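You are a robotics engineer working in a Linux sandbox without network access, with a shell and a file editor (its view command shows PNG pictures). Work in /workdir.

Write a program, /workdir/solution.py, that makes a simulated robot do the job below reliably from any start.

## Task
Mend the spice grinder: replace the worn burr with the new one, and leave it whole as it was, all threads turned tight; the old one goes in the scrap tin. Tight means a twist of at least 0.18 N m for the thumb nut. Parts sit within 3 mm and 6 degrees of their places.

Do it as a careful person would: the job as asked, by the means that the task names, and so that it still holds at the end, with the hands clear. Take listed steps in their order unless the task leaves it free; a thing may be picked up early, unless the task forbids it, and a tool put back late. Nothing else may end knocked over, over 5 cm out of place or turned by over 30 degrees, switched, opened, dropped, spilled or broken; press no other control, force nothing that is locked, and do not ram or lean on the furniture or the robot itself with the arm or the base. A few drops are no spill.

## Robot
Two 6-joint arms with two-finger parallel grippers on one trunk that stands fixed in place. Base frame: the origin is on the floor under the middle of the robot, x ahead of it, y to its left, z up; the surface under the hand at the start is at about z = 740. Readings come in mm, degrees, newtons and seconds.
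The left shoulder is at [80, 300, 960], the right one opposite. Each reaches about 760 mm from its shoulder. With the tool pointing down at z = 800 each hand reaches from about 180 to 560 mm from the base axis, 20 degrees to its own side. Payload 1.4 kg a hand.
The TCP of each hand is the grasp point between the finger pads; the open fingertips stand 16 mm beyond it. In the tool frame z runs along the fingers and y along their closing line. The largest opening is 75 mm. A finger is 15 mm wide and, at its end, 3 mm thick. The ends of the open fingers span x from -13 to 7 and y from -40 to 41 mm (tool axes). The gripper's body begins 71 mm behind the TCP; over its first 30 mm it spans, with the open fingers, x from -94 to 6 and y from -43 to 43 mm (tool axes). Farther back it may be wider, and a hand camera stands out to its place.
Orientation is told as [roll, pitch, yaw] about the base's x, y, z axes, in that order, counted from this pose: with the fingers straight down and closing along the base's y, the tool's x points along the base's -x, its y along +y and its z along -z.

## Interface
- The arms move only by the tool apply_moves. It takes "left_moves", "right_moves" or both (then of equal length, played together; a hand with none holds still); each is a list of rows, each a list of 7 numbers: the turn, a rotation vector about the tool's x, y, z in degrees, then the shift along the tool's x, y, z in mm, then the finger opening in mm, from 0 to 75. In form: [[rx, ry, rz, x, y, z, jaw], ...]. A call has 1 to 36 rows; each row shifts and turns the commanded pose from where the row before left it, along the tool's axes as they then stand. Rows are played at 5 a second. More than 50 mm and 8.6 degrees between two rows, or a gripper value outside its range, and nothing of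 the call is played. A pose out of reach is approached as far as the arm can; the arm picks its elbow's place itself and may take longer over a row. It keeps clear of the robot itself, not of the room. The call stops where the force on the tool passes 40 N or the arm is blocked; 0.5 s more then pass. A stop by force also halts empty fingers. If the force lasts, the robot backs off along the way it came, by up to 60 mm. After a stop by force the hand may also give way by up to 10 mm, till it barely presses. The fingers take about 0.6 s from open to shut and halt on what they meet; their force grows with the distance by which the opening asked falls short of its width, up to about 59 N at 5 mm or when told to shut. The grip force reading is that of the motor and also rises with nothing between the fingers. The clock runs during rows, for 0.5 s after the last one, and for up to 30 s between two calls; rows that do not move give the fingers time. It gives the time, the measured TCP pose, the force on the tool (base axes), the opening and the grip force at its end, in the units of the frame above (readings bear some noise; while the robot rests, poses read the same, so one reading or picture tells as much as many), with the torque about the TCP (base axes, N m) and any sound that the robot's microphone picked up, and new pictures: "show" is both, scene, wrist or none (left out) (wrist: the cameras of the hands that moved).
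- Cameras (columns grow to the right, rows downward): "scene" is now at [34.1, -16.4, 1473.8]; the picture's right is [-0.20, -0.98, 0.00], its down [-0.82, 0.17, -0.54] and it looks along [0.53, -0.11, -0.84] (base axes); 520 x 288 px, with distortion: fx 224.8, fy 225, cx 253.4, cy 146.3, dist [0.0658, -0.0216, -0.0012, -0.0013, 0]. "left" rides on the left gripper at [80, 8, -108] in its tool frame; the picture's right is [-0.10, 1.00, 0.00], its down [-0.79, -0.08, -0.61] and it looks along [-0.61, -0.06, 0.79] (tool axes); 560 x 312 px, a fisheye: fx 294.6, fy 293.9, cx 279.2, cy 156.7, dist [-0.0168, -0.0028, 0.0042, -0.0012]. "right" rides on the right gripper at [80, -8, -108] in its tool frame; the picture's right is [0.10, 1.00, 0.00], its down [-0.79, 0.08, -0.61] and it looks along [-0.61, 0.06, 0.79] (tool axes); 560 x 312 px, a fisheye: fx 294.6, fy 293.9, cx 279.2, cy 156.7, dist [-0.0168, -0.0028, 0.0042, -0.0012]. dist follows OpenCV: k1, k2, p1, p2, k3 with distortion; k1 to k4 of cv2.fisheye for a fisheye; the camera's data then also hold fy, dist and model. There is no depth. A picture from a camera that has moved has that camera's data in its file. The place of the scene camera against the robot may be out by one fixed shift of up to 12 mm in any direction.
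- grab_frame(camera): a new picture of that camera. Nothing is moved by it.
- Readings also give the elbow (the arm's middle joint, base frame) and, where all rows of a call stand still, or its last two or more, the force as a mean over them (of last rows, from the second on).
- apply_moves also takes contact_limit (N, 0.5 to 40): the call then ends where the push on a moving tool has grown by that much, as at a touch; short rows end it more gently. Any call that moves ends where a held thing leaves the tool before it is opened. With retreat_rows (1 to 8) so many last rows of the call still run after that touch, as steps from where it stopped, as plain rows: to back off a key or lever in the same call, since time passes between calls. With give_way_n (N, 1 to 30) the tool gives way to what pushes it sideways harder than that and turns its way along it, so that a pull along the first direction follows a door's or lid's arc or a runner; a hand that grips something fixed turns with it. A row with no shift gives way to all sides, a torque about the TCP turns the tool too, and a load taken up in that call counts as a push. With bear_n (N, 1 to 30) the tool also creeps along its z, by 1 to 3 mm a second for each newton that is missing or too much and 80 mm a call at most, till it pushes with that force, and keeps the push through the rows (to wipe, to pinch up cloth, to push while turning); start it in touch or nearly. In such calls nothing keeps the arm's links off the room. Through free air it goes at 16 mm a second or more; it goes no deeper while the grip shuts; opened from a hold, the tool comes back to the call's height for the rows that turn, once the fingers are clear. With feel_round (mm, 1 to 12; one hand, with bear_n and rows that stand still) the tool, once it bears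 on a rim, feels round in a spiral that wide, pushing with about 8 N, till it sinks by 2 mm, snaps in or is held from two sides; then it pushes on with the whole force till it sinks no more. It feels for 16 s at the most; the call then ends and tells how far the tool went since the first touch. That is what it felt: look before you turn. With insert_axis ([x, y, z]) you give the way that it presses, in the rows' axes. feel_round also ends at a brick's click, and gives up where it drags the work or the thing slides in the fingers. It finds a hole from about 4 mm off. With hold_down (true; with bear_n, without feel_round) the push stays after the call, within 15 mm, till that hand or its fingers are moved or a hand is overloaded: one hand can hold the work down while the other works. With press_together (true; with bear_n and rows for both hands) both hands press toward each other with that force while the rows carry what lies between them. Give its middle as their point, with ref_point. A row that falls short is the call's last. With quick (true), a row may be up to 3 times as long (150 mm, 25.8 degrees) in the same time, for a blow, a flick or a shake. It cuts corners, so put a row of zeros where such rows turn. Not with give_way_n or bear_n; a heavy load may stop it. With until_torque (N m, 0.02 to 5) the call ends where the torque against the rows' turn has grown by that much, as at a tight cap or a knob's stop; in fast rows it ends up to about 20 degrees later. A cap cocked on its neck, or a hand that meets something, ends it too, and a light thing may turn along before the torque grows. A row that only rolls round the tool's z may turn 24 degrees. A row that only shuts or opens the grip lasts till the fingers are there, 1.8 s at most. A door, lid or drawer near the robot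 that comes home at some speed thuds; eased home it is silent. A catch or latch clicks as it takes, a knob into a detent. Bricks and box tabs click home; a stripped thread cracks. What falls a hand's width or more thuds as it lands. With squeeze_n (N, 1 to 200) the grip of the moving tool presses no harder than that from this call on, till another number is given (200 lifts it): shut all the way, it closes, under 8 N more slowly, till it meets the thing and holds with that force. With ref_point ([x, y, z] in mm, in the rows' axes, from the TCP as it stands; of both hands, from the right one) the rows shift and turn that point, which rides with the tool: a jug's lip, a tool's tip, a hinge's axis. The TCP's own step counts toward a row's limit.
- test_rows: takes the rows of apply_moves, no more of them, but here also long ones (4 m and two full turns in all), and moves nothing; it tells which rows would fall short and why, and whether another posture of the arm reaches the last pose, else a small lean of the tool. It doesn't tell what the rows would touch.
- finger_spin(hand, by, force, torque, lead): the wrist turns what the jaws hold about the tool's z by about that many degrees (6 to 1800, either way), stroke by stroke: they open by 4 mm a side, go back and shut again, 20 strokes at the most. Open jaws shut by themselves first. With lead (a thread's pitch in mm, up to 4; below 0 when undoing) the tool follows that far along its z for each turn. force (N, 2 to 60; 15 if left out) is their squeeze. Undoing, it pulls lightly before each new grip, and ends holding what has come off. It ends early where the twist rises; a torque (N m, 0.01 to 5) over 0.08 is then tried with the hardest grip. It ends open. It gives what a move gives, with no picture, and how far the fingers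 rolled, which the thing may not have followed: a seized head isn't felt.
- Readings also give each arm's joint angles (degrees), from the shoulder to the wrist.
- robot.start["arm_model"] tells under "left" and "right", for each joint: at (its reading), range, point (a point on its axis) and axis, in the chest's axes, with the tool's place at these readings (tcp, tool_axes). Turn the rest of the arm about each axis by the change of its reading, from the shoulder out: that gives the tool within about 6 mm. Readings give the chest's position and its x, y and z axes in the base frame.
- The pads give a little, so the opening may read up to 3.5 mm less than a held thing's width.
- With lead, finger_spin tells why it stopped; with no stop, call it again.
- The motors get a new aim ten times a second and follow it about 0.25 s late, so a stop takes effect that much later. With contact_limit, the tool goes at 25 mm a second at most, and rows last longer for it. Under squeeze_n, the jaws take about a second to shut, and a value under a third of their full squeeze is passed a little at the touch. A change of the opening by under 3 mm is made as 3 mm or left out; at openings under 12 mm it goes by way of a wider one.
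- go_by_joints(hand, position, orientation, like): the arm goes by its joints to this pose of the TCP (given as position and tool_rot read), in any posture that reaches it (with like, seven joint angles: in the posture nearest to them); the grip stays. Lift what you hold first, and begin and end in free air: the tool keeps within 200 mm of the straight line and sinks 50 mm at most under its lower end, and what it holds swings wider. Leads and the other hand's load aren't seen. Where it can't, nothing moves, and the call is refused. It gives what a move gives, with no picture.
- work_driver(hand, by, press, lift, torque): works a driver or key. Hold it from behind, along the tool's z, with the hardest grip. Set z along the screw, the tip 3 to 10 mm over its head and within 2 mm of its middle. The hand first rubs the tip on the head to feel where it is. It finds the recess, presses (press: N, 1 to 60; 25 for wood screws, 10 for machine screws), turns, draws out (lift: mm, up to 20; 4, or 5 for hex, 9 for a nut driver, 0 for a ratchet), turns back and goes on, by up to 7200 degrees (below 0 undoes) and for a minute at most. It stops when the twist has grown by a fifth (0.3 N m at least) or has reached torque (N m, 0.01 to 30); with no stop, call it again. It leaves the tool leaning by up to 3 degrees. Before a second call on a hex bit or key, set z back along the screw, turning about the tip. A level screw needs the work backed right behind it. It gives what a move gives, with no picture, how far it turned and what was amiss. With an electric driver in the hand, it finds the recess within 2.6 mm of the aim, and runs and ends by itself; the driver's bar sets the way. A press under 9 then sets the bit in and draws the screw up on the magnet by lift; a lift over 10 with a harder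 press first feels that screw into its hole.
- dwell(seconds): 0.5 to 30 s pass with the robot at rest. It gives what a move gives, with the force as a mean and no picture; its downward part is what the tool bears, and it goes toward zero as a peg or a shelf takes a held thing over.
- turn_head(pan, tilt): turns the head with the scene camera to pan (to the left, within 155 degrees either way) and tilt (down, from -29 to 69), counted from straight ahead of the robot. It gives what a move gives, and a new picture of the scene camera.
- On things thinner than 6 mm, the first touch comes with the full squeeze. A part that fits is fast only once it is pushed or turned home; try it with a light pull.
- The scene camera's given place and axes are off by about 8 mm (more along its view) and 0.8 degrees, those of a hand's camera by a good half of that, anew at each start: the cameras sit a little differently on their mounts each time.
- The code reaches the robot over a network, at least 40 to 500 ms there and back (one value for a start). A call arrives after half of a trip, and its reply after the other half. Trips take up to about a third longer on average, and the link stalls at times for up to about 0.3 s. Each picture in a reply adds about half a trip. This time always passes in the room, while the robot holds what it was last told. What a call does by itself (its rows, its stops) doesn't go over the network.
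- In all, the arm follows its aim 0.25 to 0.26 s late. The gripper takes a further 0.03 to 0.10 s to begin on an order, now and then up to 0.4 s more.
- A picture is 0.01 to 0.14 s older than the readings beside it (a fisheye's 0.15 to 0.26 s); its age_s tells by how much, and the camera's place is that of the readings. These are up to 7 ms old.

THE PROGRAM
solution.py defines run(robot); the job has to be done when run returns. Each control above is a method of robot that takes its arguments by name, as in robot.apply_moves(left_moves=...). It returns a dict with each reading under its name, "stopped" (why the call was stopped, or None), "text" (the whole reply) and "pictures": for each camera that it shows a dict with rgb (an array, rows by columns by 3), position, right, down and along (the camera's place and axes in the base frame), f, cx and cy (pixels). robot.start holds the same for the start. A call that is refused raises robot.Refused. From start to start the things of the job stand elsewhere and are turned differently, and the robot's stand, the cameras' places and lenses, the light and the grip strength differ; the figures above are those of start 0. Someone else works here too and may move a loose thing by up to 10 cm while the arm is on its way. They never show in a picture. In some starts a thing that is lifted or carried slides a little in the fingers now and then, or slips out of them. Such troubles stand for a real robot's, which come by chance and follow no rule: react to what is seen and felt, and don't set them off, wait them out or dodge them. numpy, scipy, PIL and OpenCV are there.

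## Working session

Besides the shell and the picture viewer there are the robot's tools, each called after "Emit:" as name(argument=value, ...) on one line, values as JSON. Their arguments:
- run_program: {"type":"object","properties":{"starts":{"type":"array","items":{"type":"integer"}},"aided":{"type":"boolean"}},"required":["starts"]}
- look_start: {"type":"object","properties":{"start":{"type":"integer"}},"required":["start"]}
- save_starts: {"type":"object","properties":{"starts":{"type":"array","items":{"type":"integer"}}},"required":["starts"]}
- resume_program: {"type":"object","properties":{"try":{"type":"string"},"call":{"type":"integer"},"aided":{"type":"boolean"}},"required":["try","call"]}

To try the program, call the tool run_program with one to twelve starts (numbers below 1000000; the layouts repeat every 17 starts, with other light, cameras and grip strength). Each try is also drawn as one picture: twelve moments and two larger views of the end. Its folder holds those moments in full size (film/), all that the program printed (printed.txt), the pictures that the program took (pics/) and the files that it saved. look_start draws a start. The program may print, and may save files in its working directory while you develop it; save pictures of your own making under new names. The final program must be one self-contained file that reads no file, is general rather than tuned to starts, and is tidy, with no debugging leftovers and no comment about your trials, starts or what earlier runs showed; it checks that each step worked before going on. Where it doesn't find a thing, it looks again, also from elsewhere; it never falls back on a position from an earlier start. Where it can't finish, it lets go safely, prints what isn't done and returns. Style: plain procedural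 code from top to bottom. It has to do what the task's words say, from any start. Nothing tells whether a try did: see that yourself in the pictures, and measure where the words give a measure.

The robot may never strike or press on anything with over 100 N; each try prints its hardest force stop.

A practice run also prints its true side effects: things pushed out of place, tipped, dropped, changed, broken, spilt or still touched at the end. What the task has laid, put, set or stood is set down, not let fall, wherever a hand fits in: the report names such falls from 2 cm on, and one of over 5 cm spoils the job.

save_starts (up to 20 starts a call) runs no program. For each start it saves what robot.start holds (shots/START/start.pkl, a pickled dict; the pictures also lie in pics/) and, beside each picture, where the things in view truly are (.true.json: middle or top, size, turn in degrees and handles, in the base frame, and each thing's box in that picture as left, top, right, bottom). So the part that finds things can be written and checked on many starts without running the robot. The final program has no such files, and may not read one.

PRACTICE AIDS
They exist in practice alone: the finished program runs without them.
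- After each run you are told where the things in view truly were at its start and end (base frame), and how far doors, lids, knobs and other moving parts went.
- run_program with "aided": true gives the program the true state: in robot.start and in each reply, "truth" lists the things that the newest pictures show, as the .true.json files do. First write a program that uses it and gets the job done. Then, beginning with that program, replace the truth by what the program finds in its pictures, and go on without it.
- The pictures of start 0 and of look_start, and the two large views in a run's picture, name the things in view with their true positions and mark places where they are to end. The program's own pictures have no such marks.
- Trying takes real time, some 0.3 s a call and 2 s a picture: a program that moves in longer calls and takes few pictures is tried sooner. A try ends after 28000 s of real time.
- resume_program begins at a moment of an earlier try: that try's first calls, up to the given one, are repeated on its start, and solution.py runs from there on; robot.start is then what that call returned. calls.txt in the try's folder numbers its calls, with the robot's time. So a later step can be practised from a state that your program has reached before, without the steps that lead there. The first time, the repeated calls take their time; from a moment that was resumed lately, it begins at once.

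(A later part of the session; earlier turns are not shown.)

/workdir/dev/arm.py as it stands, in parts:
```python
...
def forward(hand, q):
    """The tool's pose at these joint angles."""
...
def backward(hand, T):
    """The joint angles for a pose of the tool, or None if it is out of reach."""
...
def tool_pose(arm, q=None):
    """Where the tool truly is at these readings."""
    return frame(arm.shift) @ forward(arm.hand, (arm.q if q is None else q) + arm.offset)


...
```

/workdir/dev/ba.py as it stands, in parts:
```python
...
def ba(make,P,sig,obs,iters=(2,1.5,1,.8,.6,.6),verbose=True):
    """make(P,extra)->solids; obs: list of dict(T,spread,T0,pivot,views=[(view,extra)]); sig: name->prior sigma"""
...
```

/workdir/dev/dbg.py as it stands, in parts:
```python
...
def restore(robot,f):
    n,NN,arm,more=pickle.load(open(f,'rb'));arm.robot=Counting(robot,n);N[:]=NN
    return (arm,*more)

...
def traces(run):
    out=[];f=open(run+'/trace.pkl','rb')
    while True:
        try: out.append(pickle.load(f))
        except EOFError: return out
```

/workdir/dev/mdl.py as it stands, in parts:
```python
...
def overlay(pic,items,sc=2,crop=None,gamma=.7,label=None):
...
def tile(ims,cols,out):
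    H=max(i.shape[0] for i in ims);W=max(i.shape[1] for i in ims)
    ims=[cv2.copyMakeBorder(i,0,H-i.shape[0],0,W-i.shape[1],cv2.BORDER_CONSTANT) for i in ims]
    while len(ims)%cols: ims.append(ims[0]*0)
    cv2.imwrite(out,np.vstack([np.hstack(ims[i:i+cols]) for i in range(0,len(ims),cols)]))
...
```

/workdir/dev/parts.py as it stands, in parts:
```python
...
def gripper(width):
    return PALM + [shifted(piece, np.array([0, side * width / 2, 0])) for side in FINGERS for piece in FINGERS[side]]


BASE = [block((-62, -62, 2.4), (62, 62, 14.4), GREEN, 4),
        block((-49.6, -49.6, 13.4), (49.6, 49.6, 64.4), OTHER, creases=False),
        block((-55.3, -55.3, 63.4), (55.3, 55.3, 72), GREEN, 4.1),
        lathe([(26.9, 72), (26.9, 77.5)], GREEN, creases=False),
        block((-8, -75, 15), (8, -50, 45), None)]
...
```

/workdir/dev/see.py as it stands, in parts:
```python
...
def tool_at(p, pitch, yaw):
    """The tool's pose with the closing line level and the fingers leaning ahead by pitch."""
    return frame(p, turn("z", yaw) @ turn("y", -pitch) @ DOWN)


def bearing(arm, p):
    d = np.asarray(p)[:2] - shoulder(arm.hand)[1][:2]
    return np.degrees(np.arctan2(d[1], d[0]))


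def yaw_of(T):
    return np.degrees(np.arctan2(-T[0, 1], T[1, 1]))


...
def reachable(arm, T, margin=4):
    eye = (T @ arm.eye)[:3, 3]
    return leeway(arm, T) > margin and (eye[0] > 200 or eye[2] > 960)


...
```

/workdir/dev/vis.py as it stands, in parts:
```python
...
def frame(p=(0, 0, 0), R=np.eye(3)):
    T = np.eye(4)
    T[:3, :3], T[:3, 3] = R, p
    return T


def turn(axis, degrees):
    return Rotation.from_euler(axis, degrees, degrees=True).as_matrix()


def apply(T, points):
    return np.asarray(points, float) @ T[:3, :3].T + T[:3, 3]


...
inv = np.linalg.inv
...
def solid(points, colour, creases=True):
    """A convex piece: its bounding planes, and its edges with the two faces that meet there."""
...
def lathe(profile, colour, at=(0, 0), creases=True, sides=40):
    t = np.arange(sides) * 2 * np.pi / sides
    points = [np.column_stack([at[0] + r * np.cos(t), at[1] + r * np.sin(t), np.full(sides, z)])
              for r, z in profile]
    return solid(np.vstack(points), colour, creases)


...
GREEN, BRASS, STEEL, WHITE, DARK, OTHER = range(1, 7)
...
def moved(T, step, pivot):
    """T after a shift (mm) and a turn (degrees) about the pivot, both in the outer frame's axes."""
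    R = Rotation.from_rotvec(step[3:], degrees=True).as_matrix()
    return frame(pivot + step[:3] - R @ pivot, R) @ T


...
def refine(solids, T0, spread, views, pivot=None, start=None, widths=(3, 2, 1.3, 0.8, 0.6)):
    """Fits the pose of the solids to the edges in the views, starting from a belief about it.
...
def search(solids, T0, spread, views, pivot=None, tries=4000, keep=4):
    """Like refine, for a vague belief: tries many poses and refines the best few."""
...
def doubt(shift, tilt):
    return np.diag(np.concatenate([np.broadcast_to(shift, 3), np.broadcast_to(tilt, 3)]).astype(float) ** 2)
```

View /tmp/c.png

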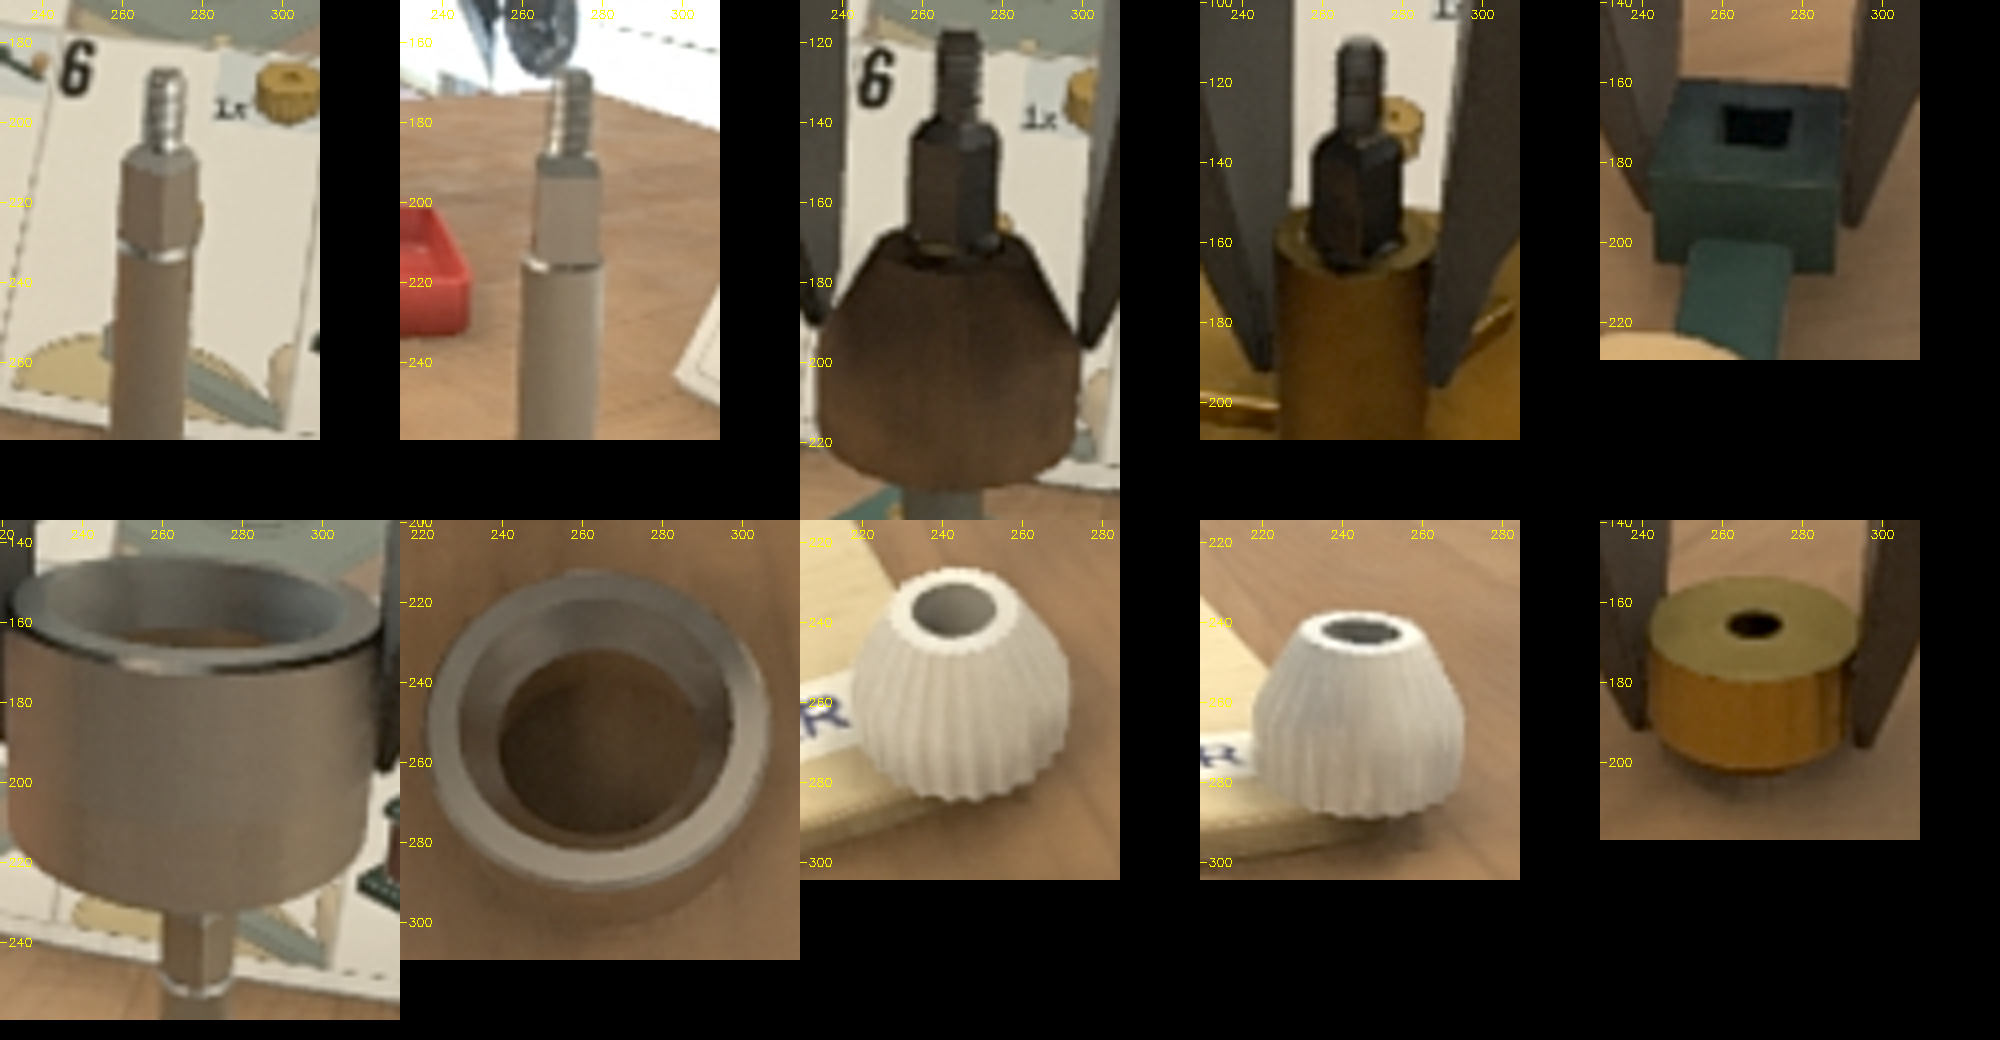

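```bash
cd /workdir && cat > dev/f1.py <<'E'
import sys;sys.path.insert(0,'dev')
from see import *
from ba import ba
from mdl import overlay,tile
def V(run,n):
    d=pickle.load(open('runs/%s/v%03d.pkl'%(run,n),'rb'));return (d['pic'],d['C'],[(gripper(d['width']),d['tool'])])
def disc(r,z,col=OTHER,sides=40): return lathe([(r,z-.2),(r,z+.05)],col,creases=False,sides=sides)
def shaft(P):
    q=P['q'];sq=[(a*h,b*h,z) for h,z in((q,P['za']),(q,P['zb']),(P['q2'],P['zc'])) for a in(-1,1) for b in(-1,1)]
    return [lathe([(P['rs'],72),(P['rs'],P['za'])],STEEL,creases=False,sides=24),solid(np.array(sq),STEEL,False),lathe([(P['rt'],P['zc']-1),(P['rt'],P['top'])],STEEL,creases=False,sides=24)]
def burr(P,z=0): return [lathe([(P['b0'],z),(P['b1'],z+P['bz']),(P['b2'],z+P['bh'])],WHITE,creases=False),disc(P['bb'],z+P['bh'])]
def ring(P,z=0): return [lathe([(P['r0'],z),(P['r0'],z+P['rh'])],STEEL),disc(P['ri'],z+P['rh'])]
if __name__=='__main__':
    arm,G=restore(type('R',(),dict(start=0,Refused=0)),'runs/011_start0/cp_bare.pkl')
    P=dict(rs=5,q=4,q2=2.8,za=152,zb=164,zc=166,rt=2.8,top=176,b0=15.5,b1=15.7,bz=10,b2=8.5,bh=24,bb=5.7,r0=23,rh=30,ri=18.5)
    def make(P,e): return BASE+shaft(P)+(burr(P,72) if e==1 else ring(P,72) if e==2 else [])
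    obs=[]
    for e,ns in((0,range(93,103)),(1,range(75,83)),(2,range(57,65))):
        for n in ns:
            v=V('011_start0',n);piv=v[2][0][1][:3,3];T,sh,cov=search(make(P,e),G,doubt(1.5,.5),[v],piv);print(n,round(sh,2),gap(T,G),np.sqrt(np.diag(cov)))
            obs.append(dict(T=T,T0=G,x=np.r_[apply(T@inv(G),piv)-piv,gap(T,G)[3:]],spread=doubt(1.5,.5),pivot=piv,views=[(v,e)]))
    P=ba(make,P,{k:1 for k in P},obs,(1.5,1,.8,.6,.6))
    tile([overlay(o['views'][0][0][0],[(make(P,o['views'][0][1]),o['T'],o['views'][0][0],(0,255,255))],3,(170,60,370,312)) for o in [obs[i] for i in(2,6,9,14,17,25)]],3,'/tmp/m.png')
E
python3 dev/f1.py
```

```text
93 0.74 [-1.32  0.57 -0.87  0.12  0.25  0.18] [0.77 0.43 0.59 0.13 0.22 0.23]
94 0.75 [-0.11  0.36 -0.03  0.04 -0.09  0.06] [0.6  0.32 0.65 0.13 0.18 0.21]
95 0.66 [ 0.42  0.8  -0.17  0.2  -0.35 -0.11] [1.18 0.3  0.45 0.16 0.25 0.39]
96 0.66 [ 0.82 -0.15 -0.15  0.25 -0.27 -0.14] [0.51 0.75 0.33 0.22 0.16 0.26]
97 0.6 [ 0.15  0.09  0.52  0.03 -0.13  0.22] [0.82 0.28 0.27 0.13 0.25 0.26]
98 0.61 [ 0.34  0.75  0.4   0.2  -0.02 -0.14] [0.42 0.23 0.27 0.1  0.19 0.22]
99 0.62 [ 0.8  -0.21  0.43  0.04 -0.03  0.11] [0.26 0.19 0.19 0.12 0.17 0.19]
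100 0.71 [-0.34  0.14 -0.16  0.05  0.07  0.13] [0.24 0.24 0.22 0.11 0.12 0.18]
101 0.71 [ 0.11  0.98 -0.09  0.03 -0.08  0.03] [0.27 0.19 0.23 0.08 0.14 0.15]
102 0.7 [ 0.37  0.06  0.05  0.11  0.02 -0.05] [0.16 0.08 0.14 0.07 0.11 0.11]
75 0.75 [-1.4   0.05 -0.98  0.08  0.3   0.13] [0.75 0.42 0.57 0.13 0.22 0.23]
76 0.75 [-0.03 -0.19  0.01  0.05 -0.11 -0.03] [0.61 0.32 0.65 0.12 0.19 0.22]
77 0.67 [ 0.66 -0.42  0.02  0.25 -0.27 -0.22] [1.16 0.3  0.44 0.17 0.24 0.4 ]
78 0.64 [-0.21  0.92  0.73  0.25  0.01 -0.06] [0.35 0.21 0.24 0.1  0.17 0.19]
79 0.66 [ 0.04 -0.09 -0.23 -0.03  0.07  0.06] [0.23 0.23 0.21 0.1  0.12 0.18]
80 0.69 [-0.48  0.67 -0.29 -0.01 -0.03  0.03] [0.28 0.21 0.23 0.08 0.14 0.16]
81 0.67 [-0.44  1.65  0.45  0.16  0.24  0.23] [0.19 0.08 0.15 0.07 0.16 0.14]
82 0.64 [-0.33 -1.33  0.01 -0.11  0.23 -0.1 ] [0.14 0.07 0.12 0.07 0.12 0.1 ]
57 0.73 [-0.68 -0.46 -1.75  0.05 -0.14 -0.14] [0.74 0.42 0.58 0.13 0.22 0.23]
58 0.78 [-0.36  0.15 -0.29  0.12 -0.08  0.09] [0.54 0.33 0.6  0.13 0.18 0.22]
59 0.59 [ 0.5   1.15 -0.35  0.39 -0.36  0.19] [1.02 0.29 0.4  0.15 0.28 0.46]
60 0.61 [-0.07  0.84  0.24  0.25  0.04 -0.21] [0.37 0.21 0.24 0.1  0.2  0.21]
61 0.67 [ 0.23 -0.29 -0.3  -0.07  0.09  0.04] [0.22 0.23 0.2  0.12 0.13 0.19]
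62 0.69 [-0.18  0.9  -0.88 -0.01  0.01  0.04] [0.28 0.2  0.22 0.09 0.15 0.16]
63 0.62 [ 0.01  0.87 -0.26 -0.01  0.1   0.06] [0.21 0.08 0.13 0.08 0.18 0.15]
64 0.62 [ 0.34 -0.42 -0.16 -0.03  0.07 -0.02] [0.14 0.07 0.11 0.07 0.12 0.1 ]
median 0.17 rs=5.45(0.01) q=3.87(0.02) q2=2.75(0.11) za=151.69(0.07) zb=162.93(0.19) zc=165.47(0.11) rt=2.69(0.03) top=175.88(0.09) b0=16.80(0.45) b1=16.63(0.11) bz=10.14(0.29) b2=9.40(0.14) bh=23.54(0.15) bb=5.59(0.21) r0=22.76(0.03) rh=29.40(0.05) ri=18.13(0.08)
```

View /tmp/m.png

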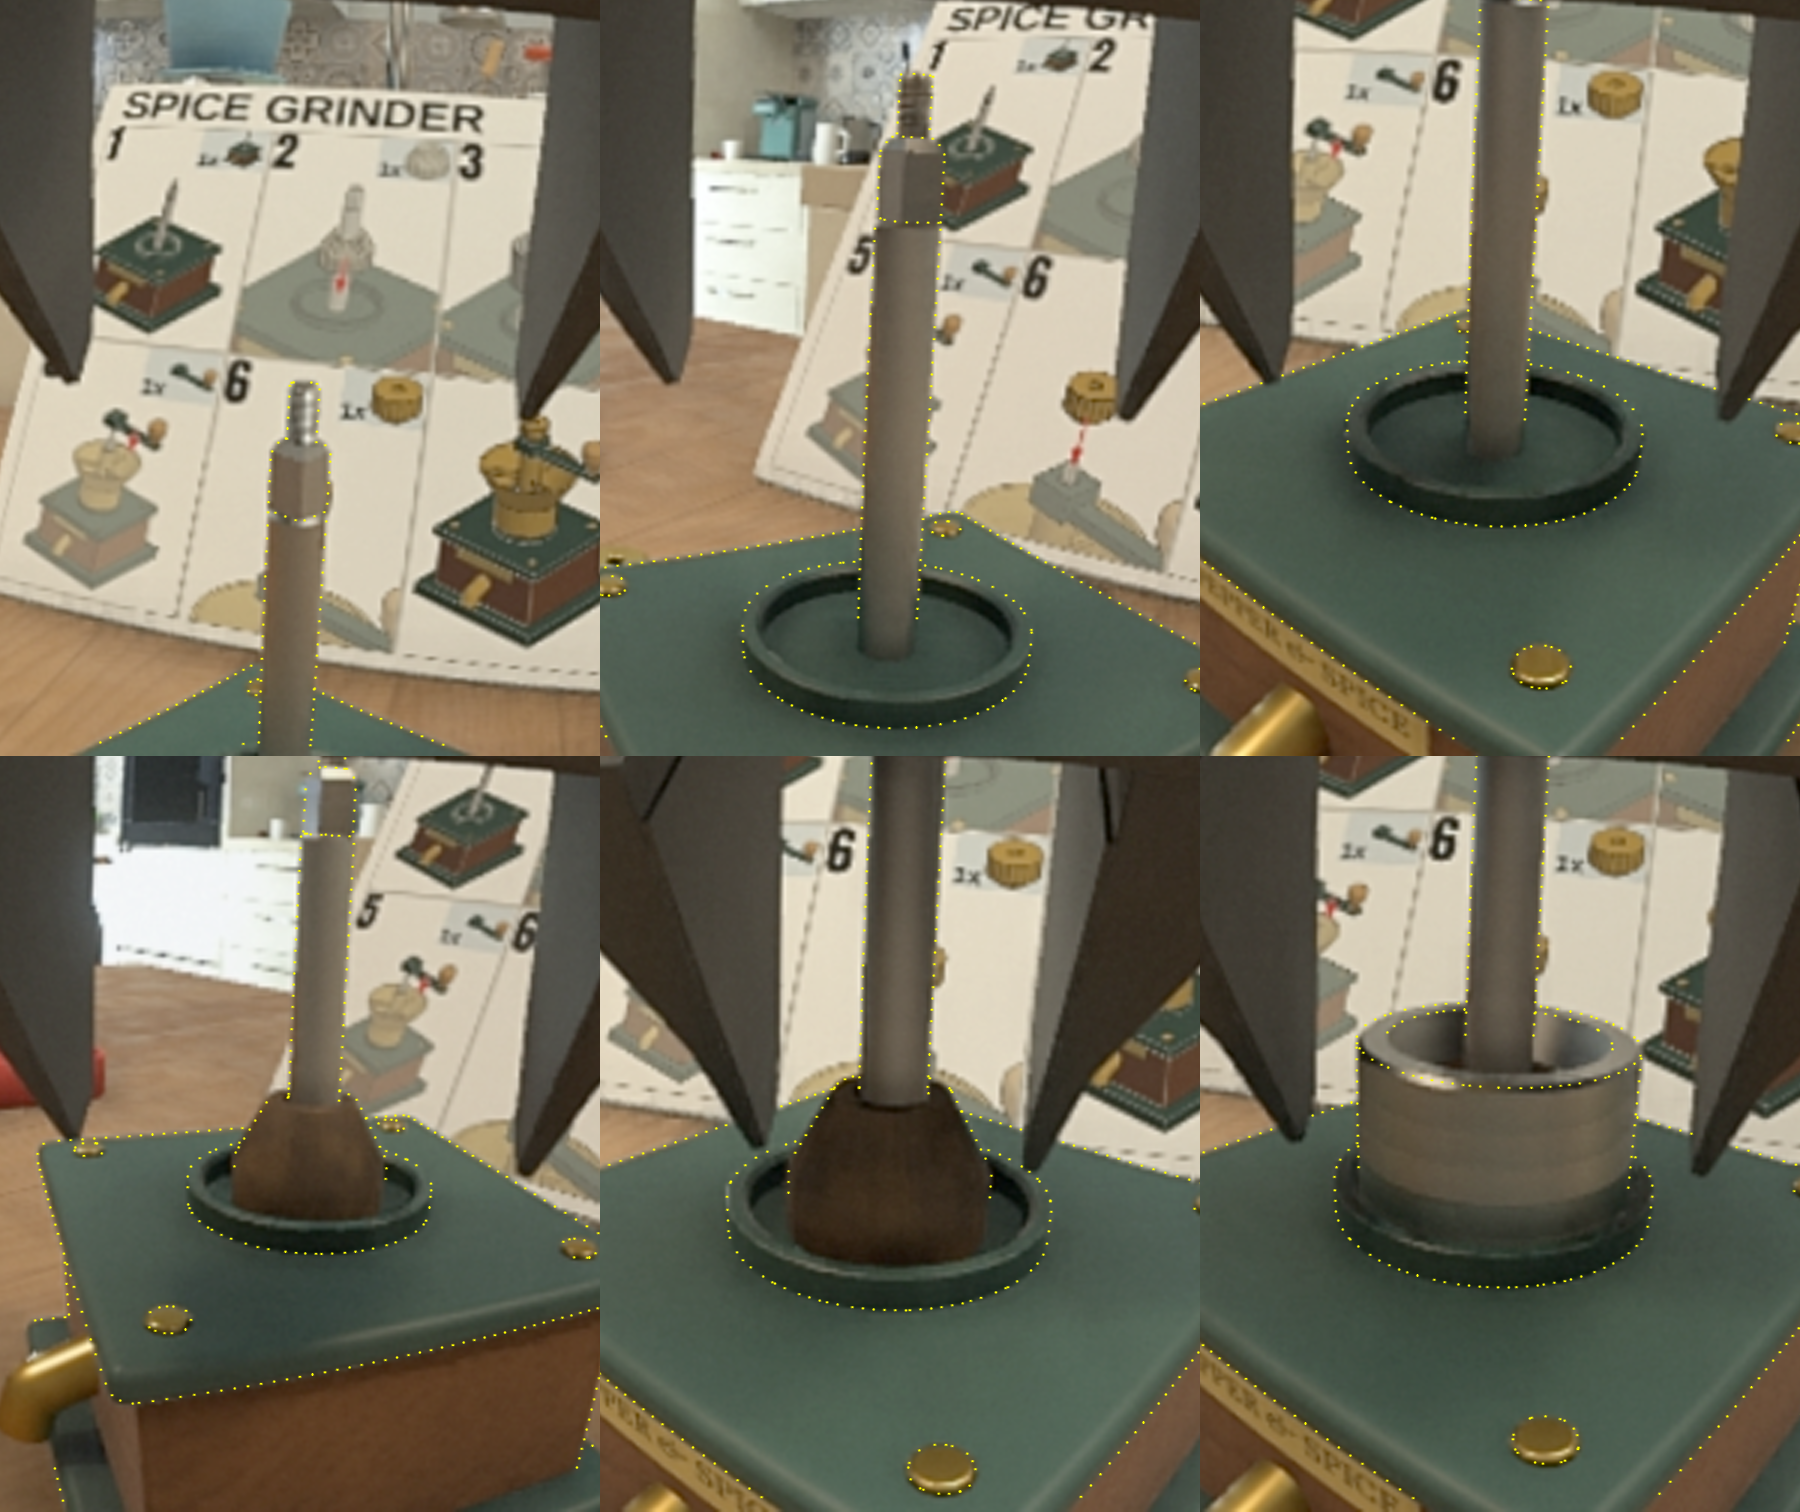

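```bash
cd /workdir && cat > dev/f2.py <<'E'
from f1 import *
arm,G=restore(type('R',(),dict(start=0,Refused=0)),'runs/011_start0/cp_bare.pkl')
P=dict(rs=5.45,q=3.87,q2=2.75,za=151.7,zb=163,zc=165.5,rt=2.7,top=176,b0=16.6,b1=16.6,bz=10,b2=9.4,bh=23.6,bb=5.7,r0=22.76,rh=29.4,ri=18.1)
def make(P,e): return BASE+shaft(P)+(burr(P,72) if e==1 else ring(P,72) if e==2 else [])
D=traces('runs/011_start0')
# path of readings: commanded shape scaled between measured ends
path=[];q=D[0]['q']
for b in D[1:]:
    T=forward('right',b['qc']);qs=[b['qc']]
    for r in b['rows'][::-1]:
        T=T@inv(moved(np.eye(4),np.r_[r[3:6],r[:3]],np.zeros(3)));qs.append(backward('right',T))
    cen=np.array([.25,-.9,-.1,.7,.35,.4])
    for c in qs[::-1]: q=np.clip(q,c-cen-FRICTION_LAG*1.3,c-cen+FRICTION_LAG*1.3);path.append((b['t']-.01,q))
    q=b['q'];path.append((b['t'],q))
obs=[]
for e,ns in((0,range(93,103)),(1,range(75,83)),(2,range(57,65))):
    for n in ns:
        d=pickle.load(open('runs/011_start0/v%03d.pkl'%n,'rb'));v=V('011_start0',n);tool=d['tool'];T,sh,cov=refine(make(P,e),G,doubt(3,1),[v],tool[:3,3])
        obs.append((d['t'],d['q'],inv(tool)@T,np.linalg.cholesky(inv(cov+doubt(.1,.03))).T))
def slack(b):
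    l=path[0][1].copy();out={}
    for t,q in path: l=np.clip(l,q-b,q+b);out[t]=l-q
    return out
def res(x,free):
    arm.offset=x[:6];arm.shift=x[6:9];Gx=frame([x[9],x[10],740],turn('z',x[11]));S=slack(np.abs(x[12:18])*free);out=[]
    for t,q,seen,W in obs:
        tool=tool_pose(arm,q+S.get(t,0));step=gap(Gx,tool@seen);step[:3]+=np.cross(np.radians(step[3:]),tool[:3,3]-Gx[:3,3]);out.append(W@step)
    return np.r_[np.concatenate(out),(x-x0)*.3]
x0=np.r_[arm.offset,arm.shift,G[:2,3],yaw_of(G),np.full(6,.1)]
for free in(np.zeros(6),np.array([1,0,0,0,0,0]),np.array([1,0,0,0,1,1]),np.ones(6)):
    r=least_squares(res,x0,args=(free,),diff_step=None);print(r.x,np.sqrt((r.fun[:-18]**2).mean()))
E
cd /workdir && python3 dev/f2.py
```

```text
[   0.18   -0.4     0.55   -6.88   -0.51    0.91  -26.79   -2.84    4.23  422.99 -255.94 -115.75    0.1     0.1     0.1     0.1     0.1     0.1 ] 2.4126499304107663
[   0.21   -0.09    0.15   -6.81   -0.64    0.78  -27.54   -3.14    3.9   423.73 -255.64 -115.56    0.09    0.1     0.1     0.1     0.1     0.1 ] 1.8999826838753207
[   0.     -0.09    0.1    -6.84   -0.62    0.84  -27.83   -2.45    3.53  424.03 -256.33 -115.8     0.09    0.1     0.1     0.1     0.      0.22] 1.8595821049786128
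[  -0.5    -0.38    0.16   -6.56   -0.61    0.86  -27.58   -0.67    2.56  423.78 -258.11 -116.33    0.1    -0.      0.04    0.1     0.08    0.12] 1.9834380386883952
```

```bash
cd /workdir
cat > dev/r1.py <<'E'
import sys;sys.path.insert(0,'dev')
from see import *
from mdl import CR
import json,glob
arm=SimpleNamespace(hand='right',offset=np.array([0,0,0,-5.,0,0]),shift=np.array([-22,0,2.]),eye=CR)
def gp(p,yaw,pit,u,v): return tool_at(np.array(p)+turn('z',yaw)@[-u,0,v],pit,yaw)
def rng(f,xs):
    ok=[x for x in xs if f(x)];return (ok[0],ok[-1]) if ok else None
for s in range(17):
    th={x['name']:x for x in json.load(open(glob.glob('shots/%d/pics/*scene*.true.json'%s)[0]))['things'] if 'centre' in x}
    for f in glob.glob('shots/%d/pics/*.true.json'%s):
        for x in json.load(open(f))['things']:
            if 'centre' in x: th.setdefault(x['name'],x)
    st=pickle.load(open('shots/%d/start.pkl'%s,'rb'))
    n=th['thumb nut'];g=np.array([*n['centre'][:2],740.]);az=bearing(arm,g);rel=n['yaw']-az
    R=lambda p:int(np.hypot(p[0]-60,p[1]+300))
    nut=rng(lambda a:reachable(arm,gp(g+[0,0,180],az+a,25,4,20)),range(-120,121,5))
    ca=rng(lambda p:reachable(arm,gp(g+[0,0,185],az+rel+180,p,4,20)),range(10,46,5))
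    hop=rng(lambda p:reachable(arm,gp(g+[0,0,186],az,p,4,72)),range(10,46,5))
    b=rng(lambda a:reachable(arm,gp(g+[0,0,72],az+a,45,6,22)),range(-60,61,5))
    nb=th.get('new burr');t=th['scrap tin']['centre']
    print(s,'r',R(g),'az %d rel %d'%(az,rel),'nut',nut,'crankA',ca,'hop',hop,'burr',b,'| new',nb and (R(nb['centre']),int(bearing(arm,nb['centre'])),nb['tilt']),'tin',R(t),int(bearing(arm,t)),'start',np.round(np.array(st['right_position'])-g))
E
python3 dev/r1.py; python3 -c "
import cv2,glob
ims=[cv2.imread(glob.glob('/workdir/shots/%d/pics/*scene.png'%s)[0]) for s in range(16)]
import numpy as np
cv2.imwrite('/tmp/m.png',np.vstack([np.hstack([cv2.resize(i,(480,266)) for i in ims[k:k+4]]) for k in range(0,16,4)]))"
```

```text
0 r 366 az 6 rel -122 nut (-95, 95) crankA (10, 45) hop (10, 45) burr (-60, 60) | new (422, -33, 0) tin 621 38 start [-122.  -45.  142.]
1 r 440 az 19 rel -101 nut (-75, 75) crankA None hop (20, 45) burr (-60, 60) | new (394, -25, 27) tin 716 42 start [ -79. -148.  143.]
2 r 483 az 4 rel -125 nut (-60, 60) crankA (25, 45) hop (25, 45) burr (-60, 60) | new (511, -22, 0) tin 641 37 start [-312. -348.  138.]
3 r 480 az 12 rel -123 nut (-60, 60) crankA (25, 45) hop (25, 45) burr (-60, 60) | new (555, -23, 28) tin 677 40 start [-131. -107.  143.]
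4 r 437 az 4 rel -95 nut (-75, 75) crankA None hop (20, 45) burr (-60, 60) | new (434, -29, 0) tin 650 37 start [-275. -346.  138.]
5 r 440 az 17 rel -126 nut (-75, 75) crankA (15, 45) hop (20, 45) burr (-60, 60) | new (414, -20, 0) tin 701 43 start [-174. -138.  143.]
6 r 405 az 9 rel -104 nut (-85, 85) crankA (10, 45) hop (15, 45) burr (-60, 60) | new (479, -25, 31) tin 681 42 start [-154.  -70.  143.]
7 r 470 az 12 rel -96 nut (-65, 65) crankA None hop (25, 45) burr (-60, 60) | new (476, -17, 27) tin 586 39 start [-122. -104.  143.]
8 r 432 az 12 rel -137 nut (-80, 75) crankA (10, 45) hop (20, 45) burr (-60, 60) | new (591, -24, 0) tin 679 32 start [-178.  -92.  142.]
9 r 447 az 18 rel -91 nut (-75, 70) crankA None hop (20, 45) burr (-60, 60) | new (385, -19, 0) tin 689 46 start [ -87. -147.  143.]
10 r 388 az 13 rel -155 nut (-90, 90) crankA (10, 45) hop (15, 45) burr (-60, 60) | new (508, -15, 0) tin 643 36 start [ 59. -90. 133.]
11 r 419 az 19 rel -85 nut (-80, 80) crankA None hop (15, 45) burr (-60, 60) | new (446, -13, 0) tin 654 43 start [ -59. -139.  142.]
12 r 334 az 12 rel -97 nut (-100, 100) crankA (10, 45) hop (10, 45) burr (-60, 60) | new (472, -27, 27) tin 679 40 start [-166. -382.  146.]
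13 r 472 az 23 rel -144 nut (-65, 65) crankA (20, 45) hop (25, 45) burr (-60, 60) | new (455, -5, 0) tin 689 44 start [ -97. -193.  143.]
14 r 467 az 20 rel -141 nut (-65, 65) crankA (15, 45) hop (20, 45) burr (-60, 60) | new (518, -15, 0) tin 727 38 start [-102. -161.  143.]
15 r 468 az 3 rel -94 nut (-65, 65) crankA None hop (20, 45) burr (-60, 60) | new (495, -25, 0) tin 648 35 start [-305. -344.  145.]
16 r 437 az 14 rel -141 nut (-75, 75) crankA (10, 45) hop (20, 45) burr (-60, 60) | new (634, -34, 0) tin 685 27 start [-178. -107.  142.]
```

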